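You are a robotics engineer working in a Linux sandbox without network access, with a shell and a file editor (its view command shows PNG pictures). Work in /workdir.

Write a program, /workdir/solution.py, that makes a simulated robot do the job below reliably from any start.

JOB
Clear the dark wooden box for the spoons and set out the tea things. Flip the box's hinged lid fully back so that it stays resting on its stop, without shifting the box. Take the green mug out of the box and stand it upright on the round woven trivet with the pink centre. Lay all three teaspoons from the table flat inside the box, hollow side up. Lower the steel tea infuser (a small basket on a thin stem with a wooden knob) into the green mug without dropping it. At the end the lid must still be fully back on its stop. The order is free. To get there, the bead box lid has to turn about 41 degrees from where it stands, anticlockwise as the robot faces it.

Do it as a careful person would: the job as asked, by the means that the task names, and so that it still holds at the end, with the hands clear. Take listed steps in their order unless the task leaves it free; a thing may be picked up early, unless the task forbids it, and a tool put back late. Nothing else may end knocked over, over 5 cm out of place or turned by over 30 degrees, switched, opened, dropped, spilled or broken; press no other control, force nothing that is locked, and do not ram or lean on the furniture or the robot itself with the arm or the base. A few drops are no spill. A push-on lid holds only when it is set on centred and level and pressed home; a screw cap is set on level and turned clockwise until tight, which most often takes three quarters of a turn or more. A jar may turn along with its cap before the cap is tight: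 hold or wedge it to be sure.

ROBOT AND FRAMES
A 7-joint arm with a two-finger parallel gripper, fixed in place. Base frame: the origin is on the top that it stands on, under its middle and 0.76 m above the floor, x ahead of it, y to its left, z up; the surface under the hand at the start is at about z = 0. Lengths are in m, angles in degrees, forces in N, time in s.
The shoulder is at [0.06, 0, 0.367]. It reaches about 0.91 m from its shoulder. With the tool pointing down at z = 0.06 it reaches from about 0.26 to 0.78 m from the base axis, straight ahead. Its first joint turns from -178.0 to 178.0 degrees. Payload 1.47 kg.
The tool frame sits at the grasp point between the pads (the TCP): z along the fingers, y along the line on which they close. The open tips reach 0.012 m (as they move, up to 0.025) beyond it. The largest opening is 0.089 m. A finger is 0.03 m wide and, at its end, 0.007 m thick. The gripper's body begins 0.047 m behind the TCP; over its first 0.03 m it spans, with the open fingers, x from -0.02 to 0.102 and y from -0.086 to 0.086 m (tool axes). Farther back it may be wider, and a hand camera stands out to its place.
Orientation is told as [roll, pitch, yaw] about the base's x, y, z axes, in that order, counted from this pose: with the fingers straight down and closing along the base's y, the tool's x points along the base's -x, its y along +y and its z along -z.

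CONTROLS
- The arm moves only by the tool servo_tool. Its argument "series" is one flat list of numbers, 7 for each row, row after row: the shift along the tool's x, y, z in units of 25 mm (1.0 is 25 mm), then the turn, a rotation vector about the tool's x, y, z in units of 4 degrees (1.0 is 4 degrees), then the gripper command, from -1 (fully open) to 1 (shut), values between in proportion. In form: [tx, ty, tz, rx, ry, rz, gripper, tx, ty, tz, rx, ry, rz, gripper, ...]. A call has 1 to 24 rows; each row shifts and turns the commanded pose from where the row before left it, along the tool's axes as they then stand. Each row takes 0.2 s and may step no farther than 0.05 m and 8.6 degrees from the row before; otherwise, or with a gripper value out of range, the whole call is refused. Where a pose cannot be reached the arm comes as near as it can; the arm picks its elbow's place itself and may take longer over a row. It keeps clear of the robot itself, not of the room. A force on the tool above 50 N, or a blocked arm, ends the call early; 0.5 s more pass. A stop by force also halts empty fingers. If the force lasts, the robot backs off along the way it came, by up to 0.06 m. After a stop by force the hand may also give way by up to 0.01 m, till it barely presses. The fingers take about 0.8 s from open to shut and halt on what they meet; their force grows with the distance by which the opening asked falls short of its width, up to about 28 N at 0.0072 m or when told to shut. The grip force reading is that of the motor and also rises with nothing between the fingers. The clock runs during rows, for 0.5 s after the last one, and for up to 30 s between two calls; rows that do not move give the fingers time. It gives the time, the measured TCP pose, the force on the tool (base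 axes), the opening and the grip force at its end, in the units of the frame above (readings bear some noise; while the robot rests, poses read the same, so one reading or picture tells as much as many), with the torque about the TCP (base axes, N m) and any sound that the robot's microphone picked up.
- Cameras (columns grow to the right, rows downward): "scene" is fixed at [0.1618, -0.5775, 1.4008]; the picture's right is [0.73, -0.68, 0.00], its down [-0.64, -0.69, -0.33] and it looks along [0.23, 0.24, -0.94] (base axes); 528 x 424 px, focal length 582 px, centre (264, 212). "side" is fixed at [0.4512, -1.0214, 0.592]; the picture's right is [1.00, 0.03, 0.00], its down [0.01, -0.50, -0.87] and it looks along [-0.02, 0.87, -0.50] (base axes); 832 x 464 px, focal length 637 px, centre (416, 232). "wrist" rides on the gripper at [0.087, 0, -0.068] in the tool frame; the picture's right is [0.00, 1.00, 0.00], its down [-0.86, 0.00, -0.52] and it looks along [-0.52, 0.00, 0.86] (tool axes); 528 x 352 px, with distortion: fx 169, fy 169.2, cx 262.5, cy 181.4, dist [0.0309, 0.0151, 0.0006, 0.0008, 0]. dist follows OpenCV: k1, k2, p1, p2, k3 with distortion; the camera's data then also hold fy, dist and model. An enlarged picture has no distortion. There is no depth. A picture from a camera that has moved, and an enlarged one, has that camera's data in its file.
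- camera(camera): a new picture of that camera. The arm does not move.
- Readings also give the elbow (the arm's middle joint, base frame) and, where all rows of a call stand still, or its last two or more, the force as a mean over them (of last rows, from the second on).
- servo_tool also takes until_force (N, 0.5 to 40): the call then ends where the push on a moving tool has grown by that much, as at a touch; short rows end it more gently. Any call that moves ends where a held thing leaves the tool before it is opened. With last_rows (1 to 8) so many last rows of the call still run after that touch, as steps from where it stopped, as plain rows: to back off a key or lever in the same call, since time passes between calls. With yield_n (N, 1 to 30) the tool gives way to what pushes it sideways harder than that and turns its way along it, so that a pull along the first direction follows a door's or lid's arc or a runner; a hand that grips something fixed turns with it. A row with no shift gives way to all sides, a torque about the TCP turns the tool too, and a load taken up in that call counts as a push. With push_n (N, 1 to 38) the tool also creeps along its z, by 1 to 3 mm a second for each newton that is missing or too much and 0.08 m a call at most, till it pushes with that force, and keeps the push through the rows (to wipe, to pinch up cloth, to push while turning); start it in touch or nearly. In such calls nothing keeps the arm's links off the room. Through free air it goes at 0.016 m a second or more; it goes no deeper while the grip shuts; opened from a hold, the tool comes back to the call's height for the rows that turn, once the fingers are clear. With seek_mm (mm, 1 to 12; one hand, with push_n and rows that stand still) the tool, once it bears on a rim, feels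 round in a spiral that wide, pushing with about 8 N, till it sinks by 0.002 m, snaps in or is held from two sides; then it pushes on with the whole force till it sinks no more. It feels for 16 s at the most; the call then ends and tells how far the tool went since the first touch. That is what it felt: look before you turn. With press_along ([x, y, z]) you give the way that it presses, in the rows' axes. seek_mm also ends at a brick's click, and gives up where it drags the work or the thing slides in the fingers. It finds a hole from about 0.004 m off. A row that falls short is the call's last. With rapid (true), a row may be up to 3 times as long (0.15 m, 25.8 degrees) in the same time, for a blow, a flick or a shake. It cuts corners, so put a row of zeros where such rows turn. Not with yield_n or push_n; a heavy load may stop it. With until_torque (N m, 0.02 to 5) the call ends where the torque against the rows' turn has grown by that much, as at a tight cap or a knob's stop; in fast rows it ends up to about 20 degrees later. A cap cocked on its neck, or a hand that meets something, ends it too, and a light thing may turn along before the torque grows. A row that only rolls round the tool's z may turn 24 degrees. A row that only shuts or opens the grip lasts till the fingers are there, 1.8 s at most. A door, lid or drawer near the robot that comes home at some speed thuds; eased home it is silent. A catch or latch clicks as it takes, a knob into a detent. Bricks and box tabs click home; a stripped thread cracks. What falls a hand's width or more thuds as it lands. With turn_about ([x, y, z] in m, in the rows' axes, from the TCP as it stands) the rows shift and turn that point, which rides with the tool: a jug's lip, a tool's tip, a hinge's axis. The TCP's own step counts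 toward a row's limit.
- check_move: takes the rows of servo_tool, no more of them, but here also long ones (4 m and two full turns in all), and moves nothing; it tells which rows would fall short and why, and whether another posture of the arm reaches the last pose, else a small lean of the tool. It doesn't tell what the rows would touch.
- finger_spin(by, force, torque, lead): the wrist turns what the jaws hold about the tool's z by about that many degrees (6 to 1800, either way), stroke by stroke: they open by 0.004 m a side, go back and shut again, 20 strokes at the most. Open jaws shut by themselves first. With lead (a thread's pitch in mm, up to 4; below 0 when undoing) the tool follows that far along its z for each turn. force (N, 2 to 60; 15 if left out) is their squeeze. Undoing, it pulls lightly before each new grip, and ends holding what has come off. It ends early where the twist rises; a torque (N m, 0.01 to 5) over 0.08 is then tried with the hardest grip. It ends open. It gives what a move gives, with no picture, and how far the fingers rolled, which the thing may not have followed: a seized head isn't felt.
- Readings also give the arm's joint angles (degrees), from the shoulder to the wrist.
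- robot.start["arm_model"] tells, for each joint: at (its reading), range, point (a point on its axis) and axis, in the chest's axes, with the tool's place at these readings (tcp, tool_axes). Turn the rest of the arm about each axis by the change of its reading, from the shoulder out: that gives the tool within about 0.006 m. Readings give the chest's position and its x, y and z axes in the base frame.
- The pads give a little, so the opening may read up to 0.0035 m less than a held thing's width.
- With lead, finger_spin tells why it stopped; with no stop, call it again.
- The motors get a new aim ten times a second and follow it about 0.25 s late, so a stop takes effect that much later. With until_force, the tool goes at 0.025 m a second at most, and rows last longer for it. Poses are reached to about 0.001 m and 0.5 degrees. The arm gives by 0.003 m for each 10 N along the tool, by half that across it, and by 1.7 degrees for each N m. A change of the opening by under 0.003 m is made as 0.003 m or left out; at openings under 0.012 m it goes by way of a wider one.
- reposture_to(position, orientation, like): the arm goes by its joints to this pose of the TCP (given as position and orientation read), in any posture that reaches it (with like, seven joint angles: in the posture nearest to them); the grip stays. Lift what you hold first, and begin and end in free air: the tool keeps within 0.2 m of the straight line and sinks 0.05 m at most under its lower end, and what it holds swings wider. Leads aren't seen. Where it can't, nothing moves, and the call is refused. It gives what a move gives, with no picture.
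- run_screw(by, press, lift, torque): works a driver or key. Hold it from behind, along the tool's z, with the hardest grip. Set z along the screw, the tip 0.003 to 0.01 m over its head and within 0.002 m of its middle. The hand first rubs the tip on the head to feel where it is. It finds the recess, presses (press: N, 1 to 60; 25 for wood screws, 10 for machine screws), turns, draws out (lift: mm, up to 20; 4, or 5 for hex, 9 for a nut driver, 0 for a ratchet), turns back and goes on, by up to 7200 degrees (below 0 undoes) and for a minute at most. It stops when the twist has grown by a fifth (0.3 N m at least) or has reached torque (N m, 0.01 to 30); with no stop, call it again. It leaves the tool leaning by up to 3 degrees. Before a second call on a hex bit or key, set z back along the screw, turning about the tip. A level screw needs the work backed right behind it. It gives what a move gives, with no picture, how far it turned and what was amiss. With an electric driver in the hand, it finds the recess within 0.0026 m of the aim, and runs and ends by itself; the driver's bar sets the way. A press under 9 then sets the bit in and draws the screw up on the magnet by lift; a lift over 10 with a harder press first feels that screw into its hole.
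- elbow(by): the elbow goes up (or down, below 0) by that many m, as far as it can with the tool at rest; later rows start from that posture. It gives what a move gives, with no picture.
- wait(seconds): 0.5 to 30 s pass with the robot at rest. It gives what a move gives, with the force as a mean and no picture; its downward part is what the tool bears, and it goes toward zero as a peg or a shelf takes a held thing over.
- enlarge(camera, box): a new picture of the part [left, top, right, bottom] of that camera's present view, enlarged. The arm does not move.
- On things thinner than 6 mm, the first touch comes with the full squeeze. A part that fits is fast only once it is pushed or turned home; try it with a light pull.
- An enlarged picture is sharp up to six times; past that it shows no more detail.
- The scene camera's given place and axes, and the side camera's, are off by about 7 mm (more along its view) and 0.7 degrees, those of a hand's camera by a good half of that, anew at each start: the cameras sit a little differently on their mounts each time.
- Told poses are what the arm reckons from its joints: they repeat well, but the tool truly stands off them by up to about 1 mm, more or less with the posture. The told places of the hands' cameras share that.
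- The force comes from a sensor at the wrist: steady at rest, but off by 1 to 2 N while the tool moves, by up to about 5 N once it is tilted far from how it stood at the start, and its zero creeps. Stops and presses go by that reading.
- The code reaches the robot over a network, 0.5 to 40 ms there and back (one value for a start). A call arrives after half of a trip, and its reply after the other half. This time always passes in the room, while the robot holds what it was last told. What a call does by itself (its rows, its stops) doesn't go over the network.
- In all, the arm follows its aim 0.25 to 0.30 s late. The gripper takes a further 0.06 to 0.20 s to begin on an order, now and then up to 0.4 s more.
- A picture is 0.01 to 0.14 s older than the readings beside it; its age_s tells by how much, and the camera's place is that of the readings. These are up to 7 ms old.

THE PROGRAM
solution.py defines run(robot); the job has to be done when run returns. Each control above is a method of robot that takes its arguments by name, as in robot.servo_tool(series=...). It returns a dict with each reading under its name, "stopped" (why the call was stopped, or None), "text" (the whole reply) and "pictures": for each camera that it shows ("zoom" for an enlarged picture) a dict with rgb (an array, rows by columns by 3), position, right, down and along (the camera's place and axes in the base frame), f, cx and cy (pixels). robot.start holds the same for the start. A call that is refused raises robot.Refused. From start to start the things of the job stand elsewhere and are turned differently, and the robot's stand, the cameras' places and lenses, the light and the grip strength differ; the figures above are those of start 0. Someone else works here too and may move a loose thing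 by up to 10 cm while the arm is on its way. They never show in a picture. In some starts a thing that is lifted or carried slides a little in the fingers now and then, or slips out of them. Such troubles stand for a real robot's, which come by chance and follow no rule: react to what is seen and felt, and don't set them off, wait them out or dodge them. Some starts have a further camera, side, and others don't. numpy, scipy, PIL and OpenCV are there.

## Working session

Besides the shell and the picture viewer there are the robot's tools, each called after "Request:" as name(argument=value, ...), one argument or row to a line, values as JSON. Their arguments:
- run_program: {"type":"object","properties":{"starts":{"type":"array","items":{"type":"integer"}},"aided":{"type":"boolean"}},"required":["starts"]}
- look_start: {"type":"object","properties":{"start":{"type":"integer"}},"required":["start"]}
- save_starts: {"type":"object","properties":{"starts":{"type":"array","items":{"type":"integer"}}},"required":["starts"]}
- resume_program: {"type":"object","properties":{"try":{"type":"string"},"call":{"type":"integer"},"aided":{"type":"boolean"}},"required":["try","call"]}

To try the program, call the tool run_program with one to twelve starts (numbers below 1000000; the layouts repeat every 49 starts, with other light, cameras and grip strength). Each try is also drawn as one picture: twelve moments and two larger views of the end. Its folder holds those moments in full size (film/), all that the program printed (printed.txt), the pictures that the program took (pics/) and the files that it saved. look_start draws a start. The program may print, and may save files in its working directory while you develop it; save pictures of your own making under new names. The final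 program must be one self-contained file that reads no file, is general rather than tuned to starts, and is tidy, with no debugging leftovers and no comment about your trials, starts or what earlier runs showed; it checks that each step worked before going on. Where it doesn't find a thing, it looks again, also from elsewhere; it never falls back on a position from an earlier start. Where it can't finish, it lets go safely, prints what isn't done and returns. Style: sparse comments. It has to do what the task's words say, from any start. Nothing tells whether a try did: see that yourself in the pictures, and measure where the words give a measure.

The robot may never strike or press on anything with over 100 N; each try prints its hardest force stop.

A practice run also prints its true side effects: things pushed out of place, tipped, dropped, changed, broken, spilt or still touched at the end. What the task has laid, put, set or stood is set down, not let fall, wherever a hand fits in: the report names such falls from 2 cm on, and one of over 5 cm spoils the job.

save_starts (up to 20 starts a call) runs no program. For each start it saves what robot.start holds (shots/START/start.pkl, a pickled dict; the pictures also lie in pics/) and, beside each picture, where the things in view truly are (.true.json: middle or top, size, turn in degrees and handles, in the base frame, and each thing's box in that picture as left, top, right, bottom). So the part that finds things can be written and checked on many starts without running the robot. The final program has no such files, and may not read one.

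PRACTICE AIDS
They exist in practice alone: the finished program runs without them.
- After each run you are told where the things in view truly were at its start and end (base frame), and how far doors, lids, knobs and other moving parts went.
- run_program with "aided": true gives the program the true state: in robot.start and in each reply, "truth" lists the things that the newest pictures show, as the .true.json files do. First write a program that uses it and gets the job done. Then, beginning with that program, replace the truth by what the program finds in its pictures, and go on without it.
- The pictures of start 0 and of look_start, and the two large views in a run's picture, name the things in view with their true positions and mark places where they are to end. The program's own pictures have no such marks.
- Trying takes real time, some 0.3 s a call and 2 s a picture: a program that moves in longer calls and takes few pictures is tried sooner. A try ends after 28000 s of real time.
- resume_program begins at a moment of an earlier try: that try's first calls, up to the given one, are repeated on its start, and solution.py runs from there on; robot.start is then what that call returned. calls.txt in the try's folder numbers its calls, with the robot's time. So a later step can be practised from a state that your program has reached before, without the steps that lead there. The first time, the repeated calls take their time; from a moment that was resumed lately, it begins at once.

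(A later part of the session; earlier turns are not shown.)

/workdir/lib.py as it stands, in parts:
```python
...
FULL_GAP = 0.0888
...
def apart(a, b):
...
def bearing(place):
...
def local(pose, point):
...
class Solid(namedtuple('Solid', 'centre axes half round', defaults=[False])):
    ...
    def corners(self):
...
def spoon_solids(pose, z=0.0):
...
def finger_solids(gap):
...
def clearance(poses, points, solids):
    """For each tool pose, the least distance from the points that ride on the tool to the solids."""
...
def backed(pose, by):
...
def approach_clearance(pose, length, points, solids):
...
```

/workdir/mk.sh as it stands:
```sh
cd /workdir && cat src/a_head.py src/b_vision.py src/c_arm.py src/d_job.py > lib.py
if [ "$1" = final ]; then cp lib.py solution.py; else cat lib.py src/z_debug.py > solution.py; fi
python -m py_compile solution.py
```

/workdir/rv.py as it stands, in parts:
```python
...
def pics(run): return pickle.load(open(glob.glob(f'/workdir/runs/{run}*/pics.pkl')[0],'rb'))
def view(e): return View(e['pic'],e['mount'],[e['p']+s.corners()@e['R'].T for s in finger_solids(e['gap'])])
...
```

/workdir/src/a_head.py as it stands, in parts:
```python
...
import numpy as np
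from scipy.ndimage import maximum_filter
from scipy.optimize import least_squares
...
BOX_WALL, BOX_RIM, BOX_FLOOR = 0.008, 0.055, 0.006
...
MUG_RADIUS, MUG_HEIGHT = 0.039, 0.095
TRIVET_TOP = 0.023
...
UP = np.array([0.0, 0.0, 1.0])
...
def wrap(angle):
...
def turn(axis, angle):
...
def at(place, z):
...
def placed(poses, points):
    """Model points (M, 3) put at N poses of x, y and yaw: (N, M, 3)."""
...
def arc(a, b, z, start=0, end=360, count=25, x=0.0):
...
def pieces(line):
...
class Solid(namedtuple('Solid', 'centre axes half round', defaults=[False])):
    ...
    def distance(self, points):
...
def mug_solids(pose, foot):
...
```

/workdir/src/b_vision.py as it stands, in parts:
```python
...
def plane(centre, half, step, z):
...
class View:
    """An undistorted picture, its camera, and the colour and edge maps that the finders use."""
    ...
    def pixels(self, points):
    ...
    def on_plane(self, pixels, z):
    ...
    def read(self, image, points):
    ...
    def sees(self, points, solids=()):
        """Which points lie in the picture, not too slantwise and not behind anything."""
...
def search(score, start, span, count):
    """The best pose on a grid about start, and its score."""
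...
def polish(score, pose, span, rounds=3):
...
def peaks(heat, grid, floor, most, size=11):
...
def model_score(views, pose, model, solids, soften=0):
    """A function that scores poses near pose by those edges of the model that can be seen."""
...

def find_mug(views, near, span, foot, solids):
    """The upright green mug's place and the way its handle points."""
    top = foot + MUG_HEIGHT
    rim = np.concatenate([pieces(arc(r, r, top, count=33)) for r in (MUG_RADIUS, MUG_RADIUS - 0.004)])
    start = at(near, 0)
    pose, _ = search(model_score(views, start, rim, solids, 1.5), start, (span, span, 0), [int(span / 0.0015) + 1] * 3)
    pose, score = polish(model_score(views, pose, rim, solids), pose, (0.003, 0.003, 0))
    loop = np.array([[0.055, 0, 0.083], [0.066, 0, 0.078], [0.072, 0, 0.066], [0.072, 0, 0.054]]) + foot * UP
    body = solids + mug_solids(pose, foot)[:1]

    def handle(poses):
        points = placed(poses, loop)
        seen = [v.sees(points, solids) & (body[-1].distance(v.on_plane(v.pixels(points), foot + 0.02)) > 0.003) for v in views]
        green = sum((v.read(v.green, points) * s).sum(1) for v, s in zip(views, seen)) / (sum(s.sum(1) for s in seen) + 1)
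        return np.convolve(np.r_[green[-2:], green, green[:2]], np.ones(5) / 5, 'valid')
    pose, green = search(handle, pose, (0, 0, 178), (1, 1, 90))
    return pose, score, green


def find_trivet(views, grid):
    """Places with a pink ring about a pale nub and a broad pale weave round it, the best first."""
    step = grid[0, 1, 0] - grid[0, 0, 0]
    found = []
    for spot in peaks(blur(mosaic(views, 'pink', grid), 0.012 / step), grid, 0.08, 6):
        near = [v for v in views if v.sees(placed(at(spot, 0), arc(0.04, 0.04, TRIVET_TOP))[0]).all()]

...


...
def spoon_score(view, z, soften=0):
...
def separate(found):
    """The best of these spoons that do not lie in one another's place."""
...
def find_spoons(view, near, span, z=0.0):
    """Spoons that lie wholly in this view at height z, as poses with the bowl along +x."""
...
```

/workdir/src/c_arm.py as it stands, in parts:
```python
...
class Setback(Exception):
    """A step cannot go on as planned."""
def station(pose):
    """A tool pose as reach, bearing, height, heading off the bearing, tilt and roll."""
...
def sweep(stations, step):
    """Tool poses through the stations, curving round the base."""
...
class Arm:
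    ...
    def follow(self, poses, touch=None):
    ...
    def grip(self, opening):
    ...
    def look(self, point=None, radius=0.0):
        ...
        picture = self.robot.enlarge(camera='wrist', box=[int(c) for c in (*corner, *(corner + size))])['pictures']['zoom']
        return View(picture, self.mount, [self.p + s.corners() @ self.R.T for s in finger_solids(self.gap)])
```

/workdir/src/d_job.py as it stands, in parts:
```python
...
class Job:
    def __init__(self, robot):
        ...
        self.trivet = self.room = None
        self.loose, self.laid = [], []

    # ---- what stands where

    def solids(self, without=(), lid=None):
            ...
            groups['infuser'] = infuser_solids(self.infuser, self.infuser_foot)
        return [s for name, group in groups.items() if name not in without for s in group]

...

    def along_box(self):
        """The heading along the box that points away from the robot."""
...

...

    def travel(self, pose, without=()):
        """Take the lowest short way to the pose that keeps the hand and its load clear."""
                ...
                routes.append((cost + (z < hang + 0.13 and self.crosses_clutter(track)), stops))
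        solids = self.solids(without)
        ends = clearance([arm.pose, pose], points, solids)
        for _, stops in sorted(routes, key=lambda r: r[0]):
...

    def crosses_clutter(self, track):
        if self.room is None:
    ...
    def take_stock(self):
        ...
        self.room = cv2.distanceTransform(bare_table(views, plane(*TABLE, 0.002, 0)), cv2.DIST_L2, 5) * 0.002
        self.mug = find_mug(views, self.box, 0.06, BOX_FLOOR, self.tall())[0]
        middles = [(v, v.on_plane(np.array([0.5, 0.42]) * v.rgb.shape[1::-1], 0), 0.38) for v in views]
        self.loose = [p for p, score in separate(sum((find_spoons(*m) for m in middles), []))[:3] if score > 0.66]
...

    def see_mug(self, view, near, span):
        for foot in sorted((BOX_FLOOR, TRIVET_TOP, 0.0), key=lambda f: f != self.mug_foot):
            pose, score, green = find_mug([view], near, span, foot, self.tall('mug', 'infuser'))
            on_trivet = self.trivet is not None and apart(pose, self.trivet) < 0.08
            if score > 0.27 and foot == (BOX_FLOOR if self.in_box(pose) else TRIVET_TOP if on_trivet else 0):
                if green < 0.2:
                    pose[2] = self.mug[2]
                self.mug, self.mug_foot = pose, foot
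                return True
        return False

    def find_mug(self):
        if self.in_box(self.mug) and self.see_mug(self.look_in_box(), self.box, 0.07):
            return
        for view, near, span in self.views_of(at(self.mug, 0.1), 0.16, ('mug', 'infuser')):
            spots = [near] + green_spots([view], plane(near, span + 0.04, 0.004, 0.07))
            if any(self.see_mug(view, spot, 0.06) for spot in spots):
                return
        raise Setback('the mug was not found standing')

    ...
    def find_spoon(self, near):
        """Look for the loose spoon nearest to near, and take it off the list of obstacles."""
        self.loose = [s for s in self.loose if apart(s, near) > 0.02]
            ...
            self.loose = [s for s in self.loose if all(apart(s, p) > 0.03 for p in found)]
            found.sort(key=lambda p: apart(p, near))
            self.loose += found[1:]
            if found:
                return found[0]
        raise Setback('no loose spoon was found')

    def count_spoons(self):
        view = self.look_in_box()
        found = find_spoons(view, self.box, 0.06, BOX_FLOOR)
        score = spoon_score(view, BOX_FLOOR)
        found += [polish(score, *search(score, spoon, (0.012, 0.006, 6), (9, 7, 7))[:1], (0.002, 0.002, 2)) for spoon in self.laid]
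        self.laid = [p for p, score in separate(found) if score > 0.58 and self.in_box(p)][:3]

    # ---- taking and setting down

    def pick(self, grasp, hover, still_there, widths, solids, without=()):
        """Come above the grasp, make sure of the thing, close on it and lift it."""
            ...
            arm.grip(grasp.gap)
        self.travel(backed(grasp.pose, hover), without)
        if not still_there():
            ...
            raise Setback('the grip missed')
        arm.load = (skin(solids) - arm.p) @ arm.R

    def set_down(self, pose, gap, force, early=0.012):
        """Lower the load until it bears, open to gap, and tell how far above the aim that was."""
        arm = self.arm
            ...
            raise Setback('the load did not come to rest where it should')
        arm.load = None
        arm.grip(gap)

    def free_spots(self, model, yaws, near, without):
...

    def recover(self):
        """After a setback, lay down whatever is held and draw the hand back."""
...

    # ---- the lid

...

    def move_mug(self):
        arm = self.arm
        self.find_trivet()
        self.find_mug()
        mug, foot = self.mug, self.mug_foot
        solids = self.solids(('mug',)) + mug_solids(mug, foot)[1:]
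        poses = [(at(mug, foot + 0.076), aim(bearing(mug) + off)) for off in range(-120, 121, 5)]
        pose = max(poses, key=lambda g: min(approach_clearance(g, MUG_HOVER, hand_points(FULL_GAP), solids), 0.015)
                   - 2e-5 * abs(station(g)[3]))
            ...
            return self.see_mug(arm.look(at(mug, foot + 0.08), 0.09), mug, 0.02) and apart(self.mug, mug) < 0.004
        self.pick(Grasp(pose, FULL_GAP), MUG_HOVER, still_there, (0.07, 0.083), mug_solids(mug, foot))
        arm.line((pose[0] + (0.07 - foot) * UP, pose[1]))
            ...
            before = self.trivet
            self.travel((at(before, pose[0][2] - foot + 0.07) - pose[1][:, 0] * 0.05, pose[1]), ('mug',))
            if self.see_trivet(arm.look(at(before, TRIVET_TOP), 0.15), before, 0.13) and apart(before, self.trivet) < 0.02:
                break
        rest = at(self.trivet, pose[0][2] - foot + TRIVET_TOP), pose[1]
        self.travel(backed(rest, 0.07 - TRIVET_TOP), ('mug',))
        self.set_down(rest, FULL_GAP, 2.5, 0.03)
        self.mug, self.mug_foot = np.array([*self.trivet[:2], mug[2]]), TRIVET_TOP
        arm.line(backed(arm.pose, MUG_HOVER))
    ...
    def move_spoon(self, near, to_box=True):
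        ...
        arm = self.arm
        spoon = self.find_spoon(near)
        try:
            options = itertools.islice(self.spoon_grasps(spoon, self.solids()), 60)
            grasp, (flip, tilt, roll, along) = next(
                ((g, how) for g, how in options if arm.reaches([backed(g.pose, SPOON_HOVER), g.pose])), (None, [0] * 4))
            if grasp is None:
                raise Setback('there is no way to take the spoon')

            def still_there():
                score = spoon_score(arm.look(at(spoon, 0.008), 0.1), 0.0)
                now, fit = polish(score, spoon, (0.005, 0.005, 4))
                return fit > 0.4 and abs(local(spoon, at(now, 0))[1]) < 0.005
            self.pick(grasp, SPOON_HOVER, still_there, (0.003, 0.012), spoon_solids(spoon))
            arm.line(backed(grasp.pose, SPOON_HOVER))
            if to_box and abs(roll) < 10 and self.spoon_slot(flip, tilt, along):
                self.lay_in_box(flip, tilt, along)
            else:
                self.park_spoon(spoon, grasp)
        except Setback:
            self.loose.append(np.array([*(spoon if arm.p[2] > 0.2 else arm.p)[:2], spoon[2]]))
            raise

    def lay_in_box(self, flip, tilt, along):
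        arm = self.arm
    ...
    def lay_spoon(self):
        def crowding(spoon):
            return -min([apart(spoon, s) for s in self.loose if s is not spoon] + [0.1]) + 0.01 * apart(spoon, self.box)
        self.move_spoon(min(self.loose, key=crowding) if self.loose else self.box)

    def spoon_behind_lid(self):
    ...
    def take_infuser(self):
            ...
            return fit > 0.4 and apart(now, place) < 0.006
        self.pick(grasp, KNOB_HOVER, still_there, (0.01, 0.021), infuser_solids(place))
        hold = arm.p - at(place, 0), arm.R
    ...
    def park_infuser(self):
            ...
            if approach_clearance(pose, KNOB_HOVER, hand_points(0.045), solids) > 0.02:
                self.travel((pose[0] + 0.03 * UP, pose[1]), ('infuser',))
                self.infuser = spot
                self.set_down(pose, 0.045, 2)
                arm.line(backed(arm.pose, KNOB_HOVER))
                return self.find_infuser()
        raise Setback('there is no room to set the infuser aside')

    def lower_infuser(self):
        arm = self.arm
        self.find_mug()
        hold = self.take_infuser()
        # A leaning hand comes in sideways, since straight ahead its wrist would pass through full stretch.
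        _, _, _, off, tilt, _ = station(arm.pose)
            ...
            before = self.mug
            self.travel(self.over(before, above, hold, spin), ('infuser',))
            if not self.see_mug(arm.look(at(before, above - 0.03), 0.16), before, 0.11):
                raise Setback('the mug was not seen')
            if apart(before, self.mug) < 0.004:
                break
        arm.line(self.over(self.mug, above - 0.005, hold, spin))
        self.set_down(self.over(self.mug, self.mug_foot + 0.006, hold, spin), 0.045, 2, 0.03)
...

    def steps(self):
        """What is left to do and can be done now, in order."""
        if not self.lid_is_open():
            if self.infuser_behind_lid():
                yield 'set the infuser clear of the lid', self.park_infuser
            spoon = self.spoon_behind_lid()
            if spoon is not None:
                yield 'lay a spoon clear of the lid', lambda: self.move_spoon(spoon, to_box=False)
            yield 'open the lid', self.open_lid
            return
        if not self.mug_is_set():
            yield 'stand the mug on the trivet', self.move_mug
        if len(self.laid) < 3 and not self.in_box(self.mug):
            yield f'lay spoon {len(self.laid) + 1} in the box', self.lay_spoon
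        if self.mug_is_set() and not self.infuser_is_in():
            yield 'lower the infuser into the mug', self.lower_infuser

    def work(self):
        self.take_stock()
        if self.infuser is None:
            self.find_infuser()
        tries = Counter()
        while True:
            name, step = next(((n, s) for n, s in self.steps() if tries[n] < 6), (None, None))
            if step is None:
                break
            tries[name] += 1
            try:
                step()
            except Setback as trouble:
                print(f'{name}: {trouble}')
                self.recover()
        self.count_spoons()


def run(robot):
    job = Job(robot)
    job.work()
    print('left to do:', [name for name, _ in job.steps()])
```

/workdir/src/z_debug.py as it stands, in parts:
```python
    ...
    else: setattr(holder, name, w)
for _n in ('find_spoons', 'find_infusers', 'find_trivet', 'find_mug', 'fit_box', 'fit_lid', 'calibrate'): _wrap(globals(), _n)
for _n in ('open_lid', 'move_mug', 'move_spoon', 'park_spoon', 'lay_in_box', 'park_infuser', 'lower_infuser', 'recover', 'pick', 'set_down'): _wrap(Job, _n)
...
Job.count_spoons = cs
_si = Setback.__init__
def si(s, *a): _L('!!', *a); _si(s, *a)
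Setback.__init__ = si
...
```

```bash
cd /workdir && python - <<'E'
import re
p='src/b_vision.py'; s=open(p).read()
a=s.index('def find_mug('); b=s.index('def find_trivet(')
s=s[:a]+'''def find_mug(views, near, span, foot, solids):
    """The upright green mug's place and the way its handle points, or None."""
    rim = np.concatenate([pieces(arc(r, r, foot + MUG_HEIGHT, count=33)) for r in (MUG_RADIUS, MUG_RADIUS - 0.004)])
    loop = np.array([[0.055, 0, 0.083], [0.066, 0, 0.078], [0.072, 0, 0.066], [0.072, 0, 0.054]]) + foot * UP
    wall = np.concatenate([arc(MUG_RADIUS, MUG_RADIUS, foot + z, count=37) for z in (0.05, 0.07)])

    def green(poses, model, body):
        points = placed(poses, model)
        seen = [v.sees(points, solids) & (body.distance(v.on_plane(v.pixels(points), foot + 0.09)) > 0.003) for v in views]
        return sum((v.read(v.green, points) * s).sum(1) for v, s in zip(views, seen)) / (sum(s.sum(1) for s in seen) + 1)

    grid = plane(near, span, 0.003, 0)
    heat = model_score(views, at(near, 0), rim, solids, 1.5)(grid.reshape(-1, 3)).reshape(grid.shape[:2])
    for spot in peaks(heat, grid, 0.05, 5):
        pose, score = polish(model_score(views, spot, rim, solids), spot, (0.003, 0.003, 0))
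        body = mug_solids(pose, foot)[0]
        poses = pose + np.outer(np.arange(0, 360, 4), UP)
        handle = uniform_filter1d(green(poses, loop, body), 5, mode='wrap')
        if score > 0.27 and max(handle.max(), green(pose, wall, body)[0]) > 0.25:
            return poses[handle.argmax()], handle.max() > 0.2
    return None


'''+s[b:]
open(p,'w').write(s)
p='src/a_head.py'; s=open(p).read()
s=s.replace('import maximum_filter','import maximum_filter, uniform_filter1d')
open(p,'w').write(s)
E
sh mk.sh; cat > t12.py <<'E'
from rv import *
for run in sys.argv[1:]:
    P=pics(run); mount=P[13]['mount']; mug=None
    for k,e in enumerate(P[:60]):
        T={q['name']:q for q in e['truth']}
        if 'mug' not in T or k<12: continue
        m=T['mug']; c=np.array(m['centre'])-turn('z',m['yaw'])[:,0]*0.0185; foot=BOX_FLOOR if c[2]<0.06 else TRIVET_TOP
        if c[2]>0.08: continue
        v=view(dict(e,mount=mount))
        if v.sees(at(c,foot+.095)[None])[0]==0: continue
        f=find_mug([v],c+[.02,-.03,0],0.11,foot,[])
        print(run,k,foot, None if f is None else (np.round((f[0][:2]-c[:2])*1000,1).tolist(), round(wrap(f[0][2]-m['yaw'])), bool(f[1])))
E
python t12.py 009_start21 009_start40 009_start47 009_start24 | cut -c5- | awk '{printf "%s | ", $0; if(NR%3==0)print ""}'
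```

```text
start21 12 0.006 None | start21 14 0.006 None | start21 16 0.006 ([0.5, -4.5], 0, True) | 
start21 17 0.006 ([0.5, -1.1], 0, True) | start21 18 0.006 ([1.6, 0.0], 0, True) | start21 20 0.006 ([2.0, -0.7], 0, True) | 
start21 21 0.006 ([-0.6, 1.5], -4, True) | start21 23 0.023 ([0.5, 0.7], 3, True) | start21 36 0.023 ([0.8, 0.8], 3, True) | 
start21 39 0.023 ([1.6, 0.7], -1, True) | start21 40 0.023 None | start21 41 0.023 None | 
start21 42 0.023 ([0.8, 0.8], 3, True) | start21 43 0.023 ([0.5, 0.7], -1, True) | start21 44 0.023 ([0.5, 0.8], -1, True) | 
start21 45 0.023 None | start21 46 0.023 ([1.0, 1.8], -1, True) | start21 47 0.023 ([1.2, 1.5], -1, True) | 
start21 56 0.023 ([0.8, 0.4], 3, True) | start21 57 0.023 ([0.2, 0.7], -1, True) | start21 58 0.023 ([0.2, 1.1], -1, True) | 
start21 59 0.023 None | start40 12 0.006 None | start40 13 0.006 None | 
start40 14 0.006 None | start40 15 0.006 None | start40 16 0.006 None | 
start40 17 0.006 None | start40 24 0.006 ([1.3, -0.4], -4, True) | start40 25 0.006 None | 
start40 26 0.006 None | start40 30 0.006 ([0.2, -0.7], -4, True) | start40 31 0.006 ([0.2, -1.5], -4, True) | 
start40 32 0.006 ([1.5, 0.7], -4, True) | start40 34 0.006 ([1.2, 0.7], 0, True) | start40 35 0.006 ([0.5, 0.8], 0, True) | 
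start40 37 0.023 ([0.8, 1.5], 1, True) | start40 50 0.023 ([0.5, 1.8], 1, True) | start40 51 0.023 ([0.8, 1.9], -7, True) | 
start40 53 0.023 ([0.2, 2.2], 1, True) | start40 54 0.023 ([0.2, 1.5], -3, True) | start40 55 0.023 ([0.1, 1.5], -3, True) | 
start40 56 0.023 ([0.1, 0.4], 1, True) | start40 57 0.023 ([-0.9, 1.1], -3, True) | start40 58 0.023 ([0.2, 0.7], 1, True) | 
start40 59 0.023 None | start47 12 0.006 None | start47 17 0.006 ([2.6, 0.3], -4, True) | 
start47 18 0.006 ([1.3, 0.0], -4, True) | start47 19 0.006 ([2.3, 0.7], 0, True) | start47 21 0.006 ([2.3, 0.7], 0, True) | 
start47 22 0.006 ([0.8, 2.3], 0, True) | start47 24 0.023 ([1.7, 1.2], 4, True) | start47 37 0.023 ([0.9, 1.5], 4, True) | 
start47 40 0.023 ([1.7, 1.2], 4, True) | start47 41 0.023 ([1.3, 0.4], 0, True) | start47 42 0.023 ([1.3, 0.7], 0, True) | 
start47 43 0.023 ([1.2, 1.2], 4, True) | start47 44 0.023 ([1.2, 1.5], 0, True) | start47 45 0.023 ([0.9, 1.8], 0, True) | 
start47 46 0.023 None | start47 47 0.023 ([0.5, 2.2], 148, False) | start47 48 0.023 None | 
start47 55 0.023 ([124.6, -18.0], 164, True) | start47 56 0.023 ([0.2, 1.9], 0, True) | start47 57 0.023 ([1.3, 1.1], 4, True) | 
start47 58 0.023 ([1.2, 1.2], 0, True) | start47 59 0.023 ([0.8, 1.5], 0, True) | start24 12 0.006 ([0.5, -0.3], -3, True) | 
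start24 13 0.006 ([0.1, -0.3], -3, True) | start24 14 0.006 ([0.1, 0.0], -3, True) | start24 16 0.006 ([0.5, 0.4], -3, True) | 
start24 17 0.006 ([0.5, 0.8], -3, True) | start24 19 0.023 ([0.9, 0.7], 5, True) | start24 34 0.023 ([0.9, 0.8], 5, True) | 
start24 37 0.023 ([1.6, 0.7], -3, True) | 
```

```bash
cd /workdir && python - <<'E'
import re
p='src/b_vision.py'; s=open(p).read()
s=s.replace('''        if score > 0.27 and max(handle.max(), green(pose, wall, body)[0]) > 0.25:
''','''        mouth = placed(pose, arc(0.025, 0.025, foot + MUG_HEIGHT))
        pale = min(np.median(v.read(v.red, mouth)) for v in views if v.sees(mouth).any()) < 0.18 if score > 0.27 else False
        if pale and max(handle.max(), green(pose, wall, body)[0]) > 0.25:
''')
s=s.replace('''        mouth = placed(pose, arc(0.025, 0.025, foot + MUG_HEIGHT))
        pale = min(np.median(v.read(v.red, mouth)) for v in views if v.sees(mouth).any()) < 0.18 if score > 0.27 else False
        if pale and max(handle.max(), green(pose, wall, body)[0]) > 0.25:
''','''        mouth = placed(pose, arc(0.025, 0.025, foot + MUG_HEIGHT))
        pale = sum(np.sum(v.sees(mouth, solids) * np.sign(0.18 - v.read(v.red, mouth))) for v in views) > 0
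        if score > 0.27 and pale and max(handle.max(), green(pose, wall, body)[0]) > 0.25:
''')
s=s.rstrip('\n')+'''


def knob_in_mug(view, mug, foot):
    """Whether the wooden knob shows against the mug's pale inside."""
    grid = plane(mug, 0.04, 0.001, foot + MUG_HEIGHT)
    inside = np.linalg.norm(grid[..., :2] - mug[:2], axis=-1) < MUG_RADIUS - 0.006
    red = view.read(view.red, grid)[inside]
    return np.sum(red > np.median(red) + 0.13) > 50
'''
open(p,'w').write(s)
E
sh mk.sh; python t12.py 009_start21 009_start40 009_start47 009_start24 | grep -c None;  python t12.py 009_start47 | tail -6
cat > t13.py <<'E'
from rv import *
for run in sys.argv[1:]:
    P=pics(run); mount=P[13]['mount']
    for k,e in enumerate(P[:60]):
        T={q['name']:q for q in e['truth']}
        if 'mug' not in T or k<12: continue
        m=T['mug']; c=np.array(m['centre'])-turn('z',m['yaw'])[:,0]*0.0185
        if not 0.06<c[2]<0.08: continue
        v=view(dict(e,mount=mount))
        if v.sees(at(c,.118)[None])[0]==0: continue
        grid = plane(c, 0.04, 0.001, .118); inside = np.linalg.norm(grid[..., :2] - c[:2], axis=-1) < MUG_RADIUS - 0.006
        red = v.read(v.red, grid)[inside]
        print(run,k,round(np.median(red),2),np.sum(red > np.median(red) + 0.13),T.get('filled tea infuser',{}).get('centre'))
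E
python t13.py 009_start24 009_start35 009_start1 008_start0
```

```text
20
009_start47 48 0.023 None
009_start47 55 0.023 ([1.2, 1.1], 0, True)
009_start47 56 0.023 ([0.2, 1.9], 0, True)
009_start47 57 0.023 ([1.3, 1.1], 4, True)
009_start47 58 0.023 ([1.2, 1.2], 0, True)
009_start47 59 0.023 ([0.8, 1.5], 0, True)
009_start24 19 0.13 0 [0.8, -0.128, 0.07]
009_start24 34 0.13 0 [0.8, -0.128, 0.07]
009_start24 37 0.1 0 [0.475, 0.0, 0.214]
009_start35 19 0.0 0 [0.774, 0.44, 0.07]
009_start35 20 0.0 0 [0.774, 0.44, 0.07]
009_start35 32 0.0 0 [0.774, 0.44, 0.07]
009_start35 35 0.0 892 [0.432, 0.326, 0.216]
009_start1 19 0.08 0 [0.611, 0.472, 0.07]
009_start1 20 0.07 0 [0.611, 0.472, 0.07]
009_start1 32 0.08 0 [0.611, 0.472, 0.07]
009_start1 36 0.07 50 [0.382, 0.325, 0.213]
008_start0 19 0.11 0 [0.82, -0.261, 0.07]
008_start0 30 0.11 0 [0.82, -0.261, 0.07]
008_start0 33 0.08 108 [0.53, -0.077, 0.213]
```

```bash
cd /workdir && sed -i 's/np.sign(0.18 - v.read/np.sign(0.22 - v.read/' src/b_vision.py && python - <<'E'
p='src/d_job.py'; s=open(p).read()
def rep(a,b,n=1):
    global s
    assert s.count(a)>=1,a
    assert n==0 or s.count(a)==n,(a,s.count(a))
    s=s.replace(a,b)
rep('''        self.loose, self.laid = [], []
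''','''        self.loose, self.laid = [], []
        self.held = None
''')
rep("if name not in without for s in group]","if name not in (*without, self.held) for s in group]")
# travel
rep("def travel(self, pose, without=()):","def travel(self, pose):")
a=s.index("        solids = self.solids(without)\n"); b=s.index("    def crosses_clutter")
s=s[:a]+'''        solids = self.solids()
        ends = clearance([arm.pose, pose], points, solids)
        best, best_stops = -0.004, None
        for _, stops in sorted(routes, key=lambda r: r[0]):
            poses = sweep(stops, 0.03) or [pose]
            gone = np.array([[np.linalg.norm(p - end) for end in (arm.p, pose[0])] for p, _ in poses])
            need = np.minimum((np.minimum(ends, 0.008) + 0.1 * np.maximum(gone - 0.04, 0)).min(1), 0.016) - 0.002
            margin = (clearance(poses, points, solids) - need).min()
            if margin > best:
                best, best_stops = margin, stops
            if margin > 0:
                break
        if best_stops is None:
            raise Setback('there is no clear way')
        arm.follow(sweep(best_stops, 0.04 if arm.load is None else 0.03))

'''+s[b:]
rep(", ('mug',))\n            if self.see_trivet",")\n            if self.see_trivet")
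rep("self.travel(backed(rest, 0.07 - TRIVET_TOP), ('mug',))","self.travel(backed(rest, 0.07 - TRIVET_TOP))")
rep("self.travel((pose[0] + 0.03 * UP, pose[1]), ('infuser',))","self.travel((pose[0] + 0.03 * UP, pose[1]))")
# stock
rep("        self.mug = find_mug(views, self.box, 0.06, BOX_FLOOR, self.tall())[0]\n","        self.mug, _ = find_mug(views, self.box, 0.06, BOX_FLOOR, self.tall()) or (self.box, False)\n")
a=s.index("    def see_mug"); b=s.index("    def find_mug")
s=s[:a]+'''    def see_mug(self, view, near, span):
        for foot in sorted((BOX_FLOOR, TRIVET_TOP, 0.0), key=lambda f: f != self.mug_foot):
            found = find_mug([view], near, span, foot, self.tall('mug', 'infuser'))
            if found and foot == self.ground(found[0]):
                pose, handle_seen = found
                self.mug, self.mug_foot = pose if handle_seen else at(pose, self.mug[2]), foot
                return True
        return False

'''+s[b:]
rep('''    def along_box(self):''','''    def ground(self, place):
        if self.in_box(place):
            return BOX_FLOOR
        return TRIVET_TOP if self.trivet is not None and apart(place, self.trivet) < 0.08 else 0.0

    def along_box(self):''')
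# pick
rep("def pick(self, grasp, hover, still_there, widths, solids, without=()):","def pick(self, name, grasp, hover, still_there, widths, solids):")
rep("self.travel(backed(grasp.pose, hover), without)","self.travel(backed(grasp.pose, hover))")
rep("        arm.load = (skin(solids) - arm.p) @ arm.R\n","        self.held, arm.load = name, (skin(solids) - arm.p) @ arm.R\n")
rep("self.pick(Grasp(pose, FULL_GAP)","self.pick('mug', Grasp(pose, FULL_GAP)")
rep("self.pick(grasp, SPOON_HOVER","self.pick('spoon', grasp, SPOON_HOVER")
rep("self.pick(grasp, KNOB_HOVER","self.pick('infuser', grasp, KNOB_HOVER")
rep('''"""Lower the load until it bears, open to gap, and tell how far above the aim that was."""''','''"""Lower the load until it bears, then open to gap."""''')
rep('''        arm.load = None
        arm.grip(gap)
''','''        self.held = arm.load = None
        arm.grip(gap)
''')
a=s.index("    def recover"); b=s.index("    # ---- the lid")
s=s[:a]+'''    def put_aside(self):
        arm = self.arm
        arm.line((arm.p + 0.03 * UP, arm.R))
        cloud = arm.load @ arm.R.T
        for spot in self.free_spots(cloud[::7] * [1, 1, 0], [-bearing(arm.p)], arm.p, ()):
            pose = at(spot, -cloud[:, 2].min()), turn('z', spot[2]) @ arm.R
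            if abs(station(pose)[3]) < 160 and approach_clearance(pose, 0.07, arm.points(), self.solids()) > 0.01:
                self.travel((pose[0] + 0.06 * UP, pose[1]))
                return self.set_down(pose, min(arm.gap + 0.02, FULL_GAP), 3, 0.04)
        raise Setback('there is no room to set the load down')

    def recover(self):
        """After a setback, set down whatever is held, note where it is and draw the hand back."""
        arm, held = self.arm, self.held
        if arm.load is not None:
            self.put_aside()
        elif arm.gap < 0.004:
            arm.grip(0.014)
        self.held = None
        if held == 'mug':
            self.mug, self.mug_foot = at(arm.p, self.mug[2]), 0.0
        elif held == 'infuser':
            self.infuser = at(arm.p, 0)
        elif held == 'spoon':
            self.loose.append(at(arm.p, station(arm.pose)[3] + bearing(arm.p)))
        if arm.p[2] < 0.2:
            arm.line(backed(arm.pose, 0.06))

'''+s[b:]
# mug
rep('''        self.find_trivet()
        self.find_mug()
        mug, foot''','''        if self.trivet is None or apart(self.mug, self.trivet) > 0.08:
            self.find_trivet()
        self.find_mug()
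        mug, foot''')
rep("        rest = at(self.trivet, pose[0][2] - foot + TRIVET_TOP), pose[1]\n","        rest = at(self.steady_spot(), pose[0][2] - foot + TRIVET_TOP), pose[1]\n")
rep("np.array([*self.trivet[:2], mug[2]]), TRIVET_TOP","at(rest[0], mug[2]), TRIVET_TOP")
rep('''    def move_mug(self):''','''    def steady_spot(self):
        """Near the trivet's middle, a little toward the things that its edge lies on."""
        ways = arc(1, 1, 0, count=61)[:-1]
        bare = self.room_at(np.array([self.trivet + r * ways for r in (0.11, 0.125, 0.14)])) > 0
        propped = -bare.mean(0) @ ways / len(ways)
        return self.trivet + 0.011 * propped / max(np.linalg.norm(propped), 0.04)

    def move_mug(self):''')
# spoons
a=s.index("        spoon = self.find_spoon(near)\n        try:"); b=s.index("    def lay_in_box")
s=s[:a]+'''        spoon = self.find_spoon(near)
        others = self.solids(('loose',)) + [s for other in self.loose if other is not spoon for s in spoon_solids(other)]
        options = itertools.islice(self.spoon_grasps(spoon, others), 60)
        option = next((o for o in options if arm.reaches([backed(o[0].pose, SPOON_HOVER), o[0].pose])), None)
        if option is None:
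            self.loose.sort(key=lambda s: s is spoon)
            raise Setback('there is no way to take the spoon')
        grasp, (flip, tilt, roll, along) = option

        def still_there():
            score = spoon_score(arm.look(at(spoon, 0.008), 0.1), 0.0)
            now, fit = polish(score, spoon, (0.005, 0.005, 4))
            return fit > 0.4 and abs(local(spoon, at(now, 0))[1]) < 0.005
        self.pick('spoon', grasp, SPOON_HOVER, still_there, (0.003, 0.012), spoon_solids(spoon))
        self.loose = [s for s in self.loose if s is not spoon]
        arm.line(backed(grasp.pose, SPOON_HOVER))
        if to_box and abs(roll) < 10 and self.spoon_slot(flip, tilt, along):
            self.lay_in_box(flip, tilt, along)
        else:
            self.park_spoon(spoon, grasp)

'''+s[b:]
rep('''        """Look for the loose spoon nearest to near, and take it off the list of obstacles."""''','''        """Look for the loose spoon nearest to near."""''')
rep('''            found.sort(key=lambda p: apart(p, near))
            self.loose += found[1:]
            if found:
                return found[0]
''','''            self.loose = sorted(found, key=lambda p: apart(p, near)) + self.loose
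            if found:
                return self.loose[0]
''')
rep('''        def crowding(spoon):
            return -min([apart(spoon, s) for s in self.loose if s is not spoon] + [0.1]) + 0.01 * apart(spoon, self.box)
        self.move_spoon(min(self.loose, key=crowding) if self.loose else self.box)
''','''        self.move_spoon(self.loose[0] if self.loose else self.box)
''')
rep('''        found = find_spoons(view, self.box, 0.06, BOX_FLOOR)
        score = spoon_score(view, BOX_FLOOR)
        found += [polish(score, *search(score, spoon, (0.012, 0.006, 6), (9, 7, 7))[:1], (0.002, 0.002, 2)) for spoon in self.laid]
        self.laid = [p for p, score in separate(found) if score > 0.58 and self.in_box(p)][:3]
''','''        score = spoon_score(view, BOX_FLOOR)
        found = find_spoons(view, self.box, 0.06, BOX_FLOOR)
        for spoon in self.laid:
            pose, fit = polish(score, search(score, spoon, (0.006, 0.006, 4), (7, 7, 5))[0], (0.002, 0.002, 2))
            found.append((pose, fit + 0.15))
        self.laid = [p for p, fit in separate(found) if fit > 0.58 and self.in_box(p)][:3]
''')
# infuser
rep('''        self.find_mug()
        hold = self.take_infuser()
''','''        self.find_mug()
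        if not self.mug_is_set():
            raise Setback('the mug is off the trivet')
        hold = self.take_infuser()
''')
rep("self.travel(self.over(before, above, hold, spin), ('infuser',))","self.travel(self.over(before, above, hold, spin))")
rep('''            if apart(before, self.mug) < 0.004:
                break
        arm.line(self.over''','''            if apart(before, self.mug) < 0.01:
                break
        arm.line(self.over''')
rep('''        arm.line(backed(arm.pose, KNOB_HOVER))

    # ---- the whole''','''        arm.line(backed(arm.pose, KNOB_HOVER))
        self.check_mug()

    def check_mug(self):
        if not knob_in_mug(self.find_mug(), self.mug, self.mug_foot) and self.infuser_is_in():
            self.infuser_foot = 0.0
            raise Setback('the infuser does not show in the mug')

    # ---- the whole''')
rep('''        if self.in_box(self.mug) and self.see_mug(self.look_in_box(), self.box, 0.07):
            return
''','''        if self.in_box(self.mug):
            view = self.look_in_box()
            if self.see_mug(view, self.box, 0.07):
                return view
''')
rep('''for spot in spots):
                return
''','''for spot in spots):
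                return view
''')
a=s.index("    def steps")
s=s[:a]+'''    def steps(self):
        """What is left to do and can be done now, in order."""
        if not self.lid_is_open():
            if self.infuser_behind_lid():
                yield 'set the infuser clear of the lid', self.park_infuser
            spoon = self.spoon_behind_lid()
            if spoon is not None:
                yield 'lay a spoon clear of the lid', lambda: self.move_spoon(spoon, to_box=False)
            yield 'open the lid', self.open_lid
            return
        if not self.mug_is_set():
            yield 'stand the mug on the trivet', self.move_mug
        if len(self.laid) < 3 and not self.in_box(self.mug):
            yield f'lay spoon {len(self.laid) + 1} in the box', self.lay_spoon
        if self.mug_is_set() and not self.infuser_is_in():
            yield 'lower the infuser into the mug', self.lower_infuser

    def not_done(self):
        goals = {'the lid is not on its stop': self.lid_is_open(), 'the mug is not on the trivet': self.mug_is_set(),
                 f'only {len(self.laid)} spoons are in the box': len(self.laid) == 3,
                 'the infuser is not in the mug': self.infuser_is_in()}
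        return [text for text, done in goals.items() if not done]

    def attempt(self, name, step):
        try:
            step()
        except (Setback, self.arm.robot.Refused) as trouble:
            print(f'{name}: {trouble}')
            self.recover()

    def work(self):
        self.take_stock()
        if self.infuser is None:
            self.attempt('look for the infuser', self.find_infuser)
        tries, checked = Counter(), False
        while True:
            name, step = next(((n, s) for n, s in self.steps() if tries[n] < 5), (None, None))
            if step is None and checked:
                return
            checked = step is None
            if checked:
                name, step = 'look into the box', self.count_spoons
            tries[name] += 1
            self.attempt(name, step)


def run(robot):
    job = Job(robot)
    job.work()
    print('left to do:', job.not_done())
'''
open(p,'w').write(s)

p='src/c_arm.py'; s=open(p).read()
rep('''        return View(picture, self.mount, [self.p + s.corners() @ self.R.T for s in finger_solids(self.gap)])''',
'''        in_the_way = [s.corners() for s in finger_solids(self.gap)] + ([] if self.load is None else [self.load])
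        return View(picture, self.mount, [self.p + points @ self.R.T for points in in_the_way])''')
open(p,'w').write(s)

p='src/z_debug.py'; s=open(p).read()
rep('''_si = Setback.__init__
''','''_rc = Job.recover
def rc(s):
    _pk.dump(({k: v for k, v in s.__dict__.items() if k != 'arm'}, {k: v for k, v in s.arm.__dict__.items() if k != 'robot'}), open(f"state{_state['n']}.pkl", 'wb')); _rc(s)
Job.recover = rc
_si = Setback.__init__
''')
rep("'find_mug', 'fit_box'","'find_mug', 'knob_in_mug', 'fit_box'")
open(p,'w').write(s)
E
sh mk.sh; python t11.py 2>&1 | tail -3
```

```text
    try: j.travel((pose[0]+.03*UP,pose[1]),('infuser',)); print('ok',spot); break
         ~~~~~~~~^^^^^^^^^^^^^^^^^^^^^^^^^^^^^^^^^^^^^^^
TypeError: Job.travel() takes 2 positional arguments but 3 were given
```

```bash
cd /workdir && sed -i "s/,('infuser',)); print('ok'/); print('ok'/" t11.py && python t11.py 2>&1 | tail -1
```

```text
ok [ 0.43422274  0.19067601 27.        ]
```

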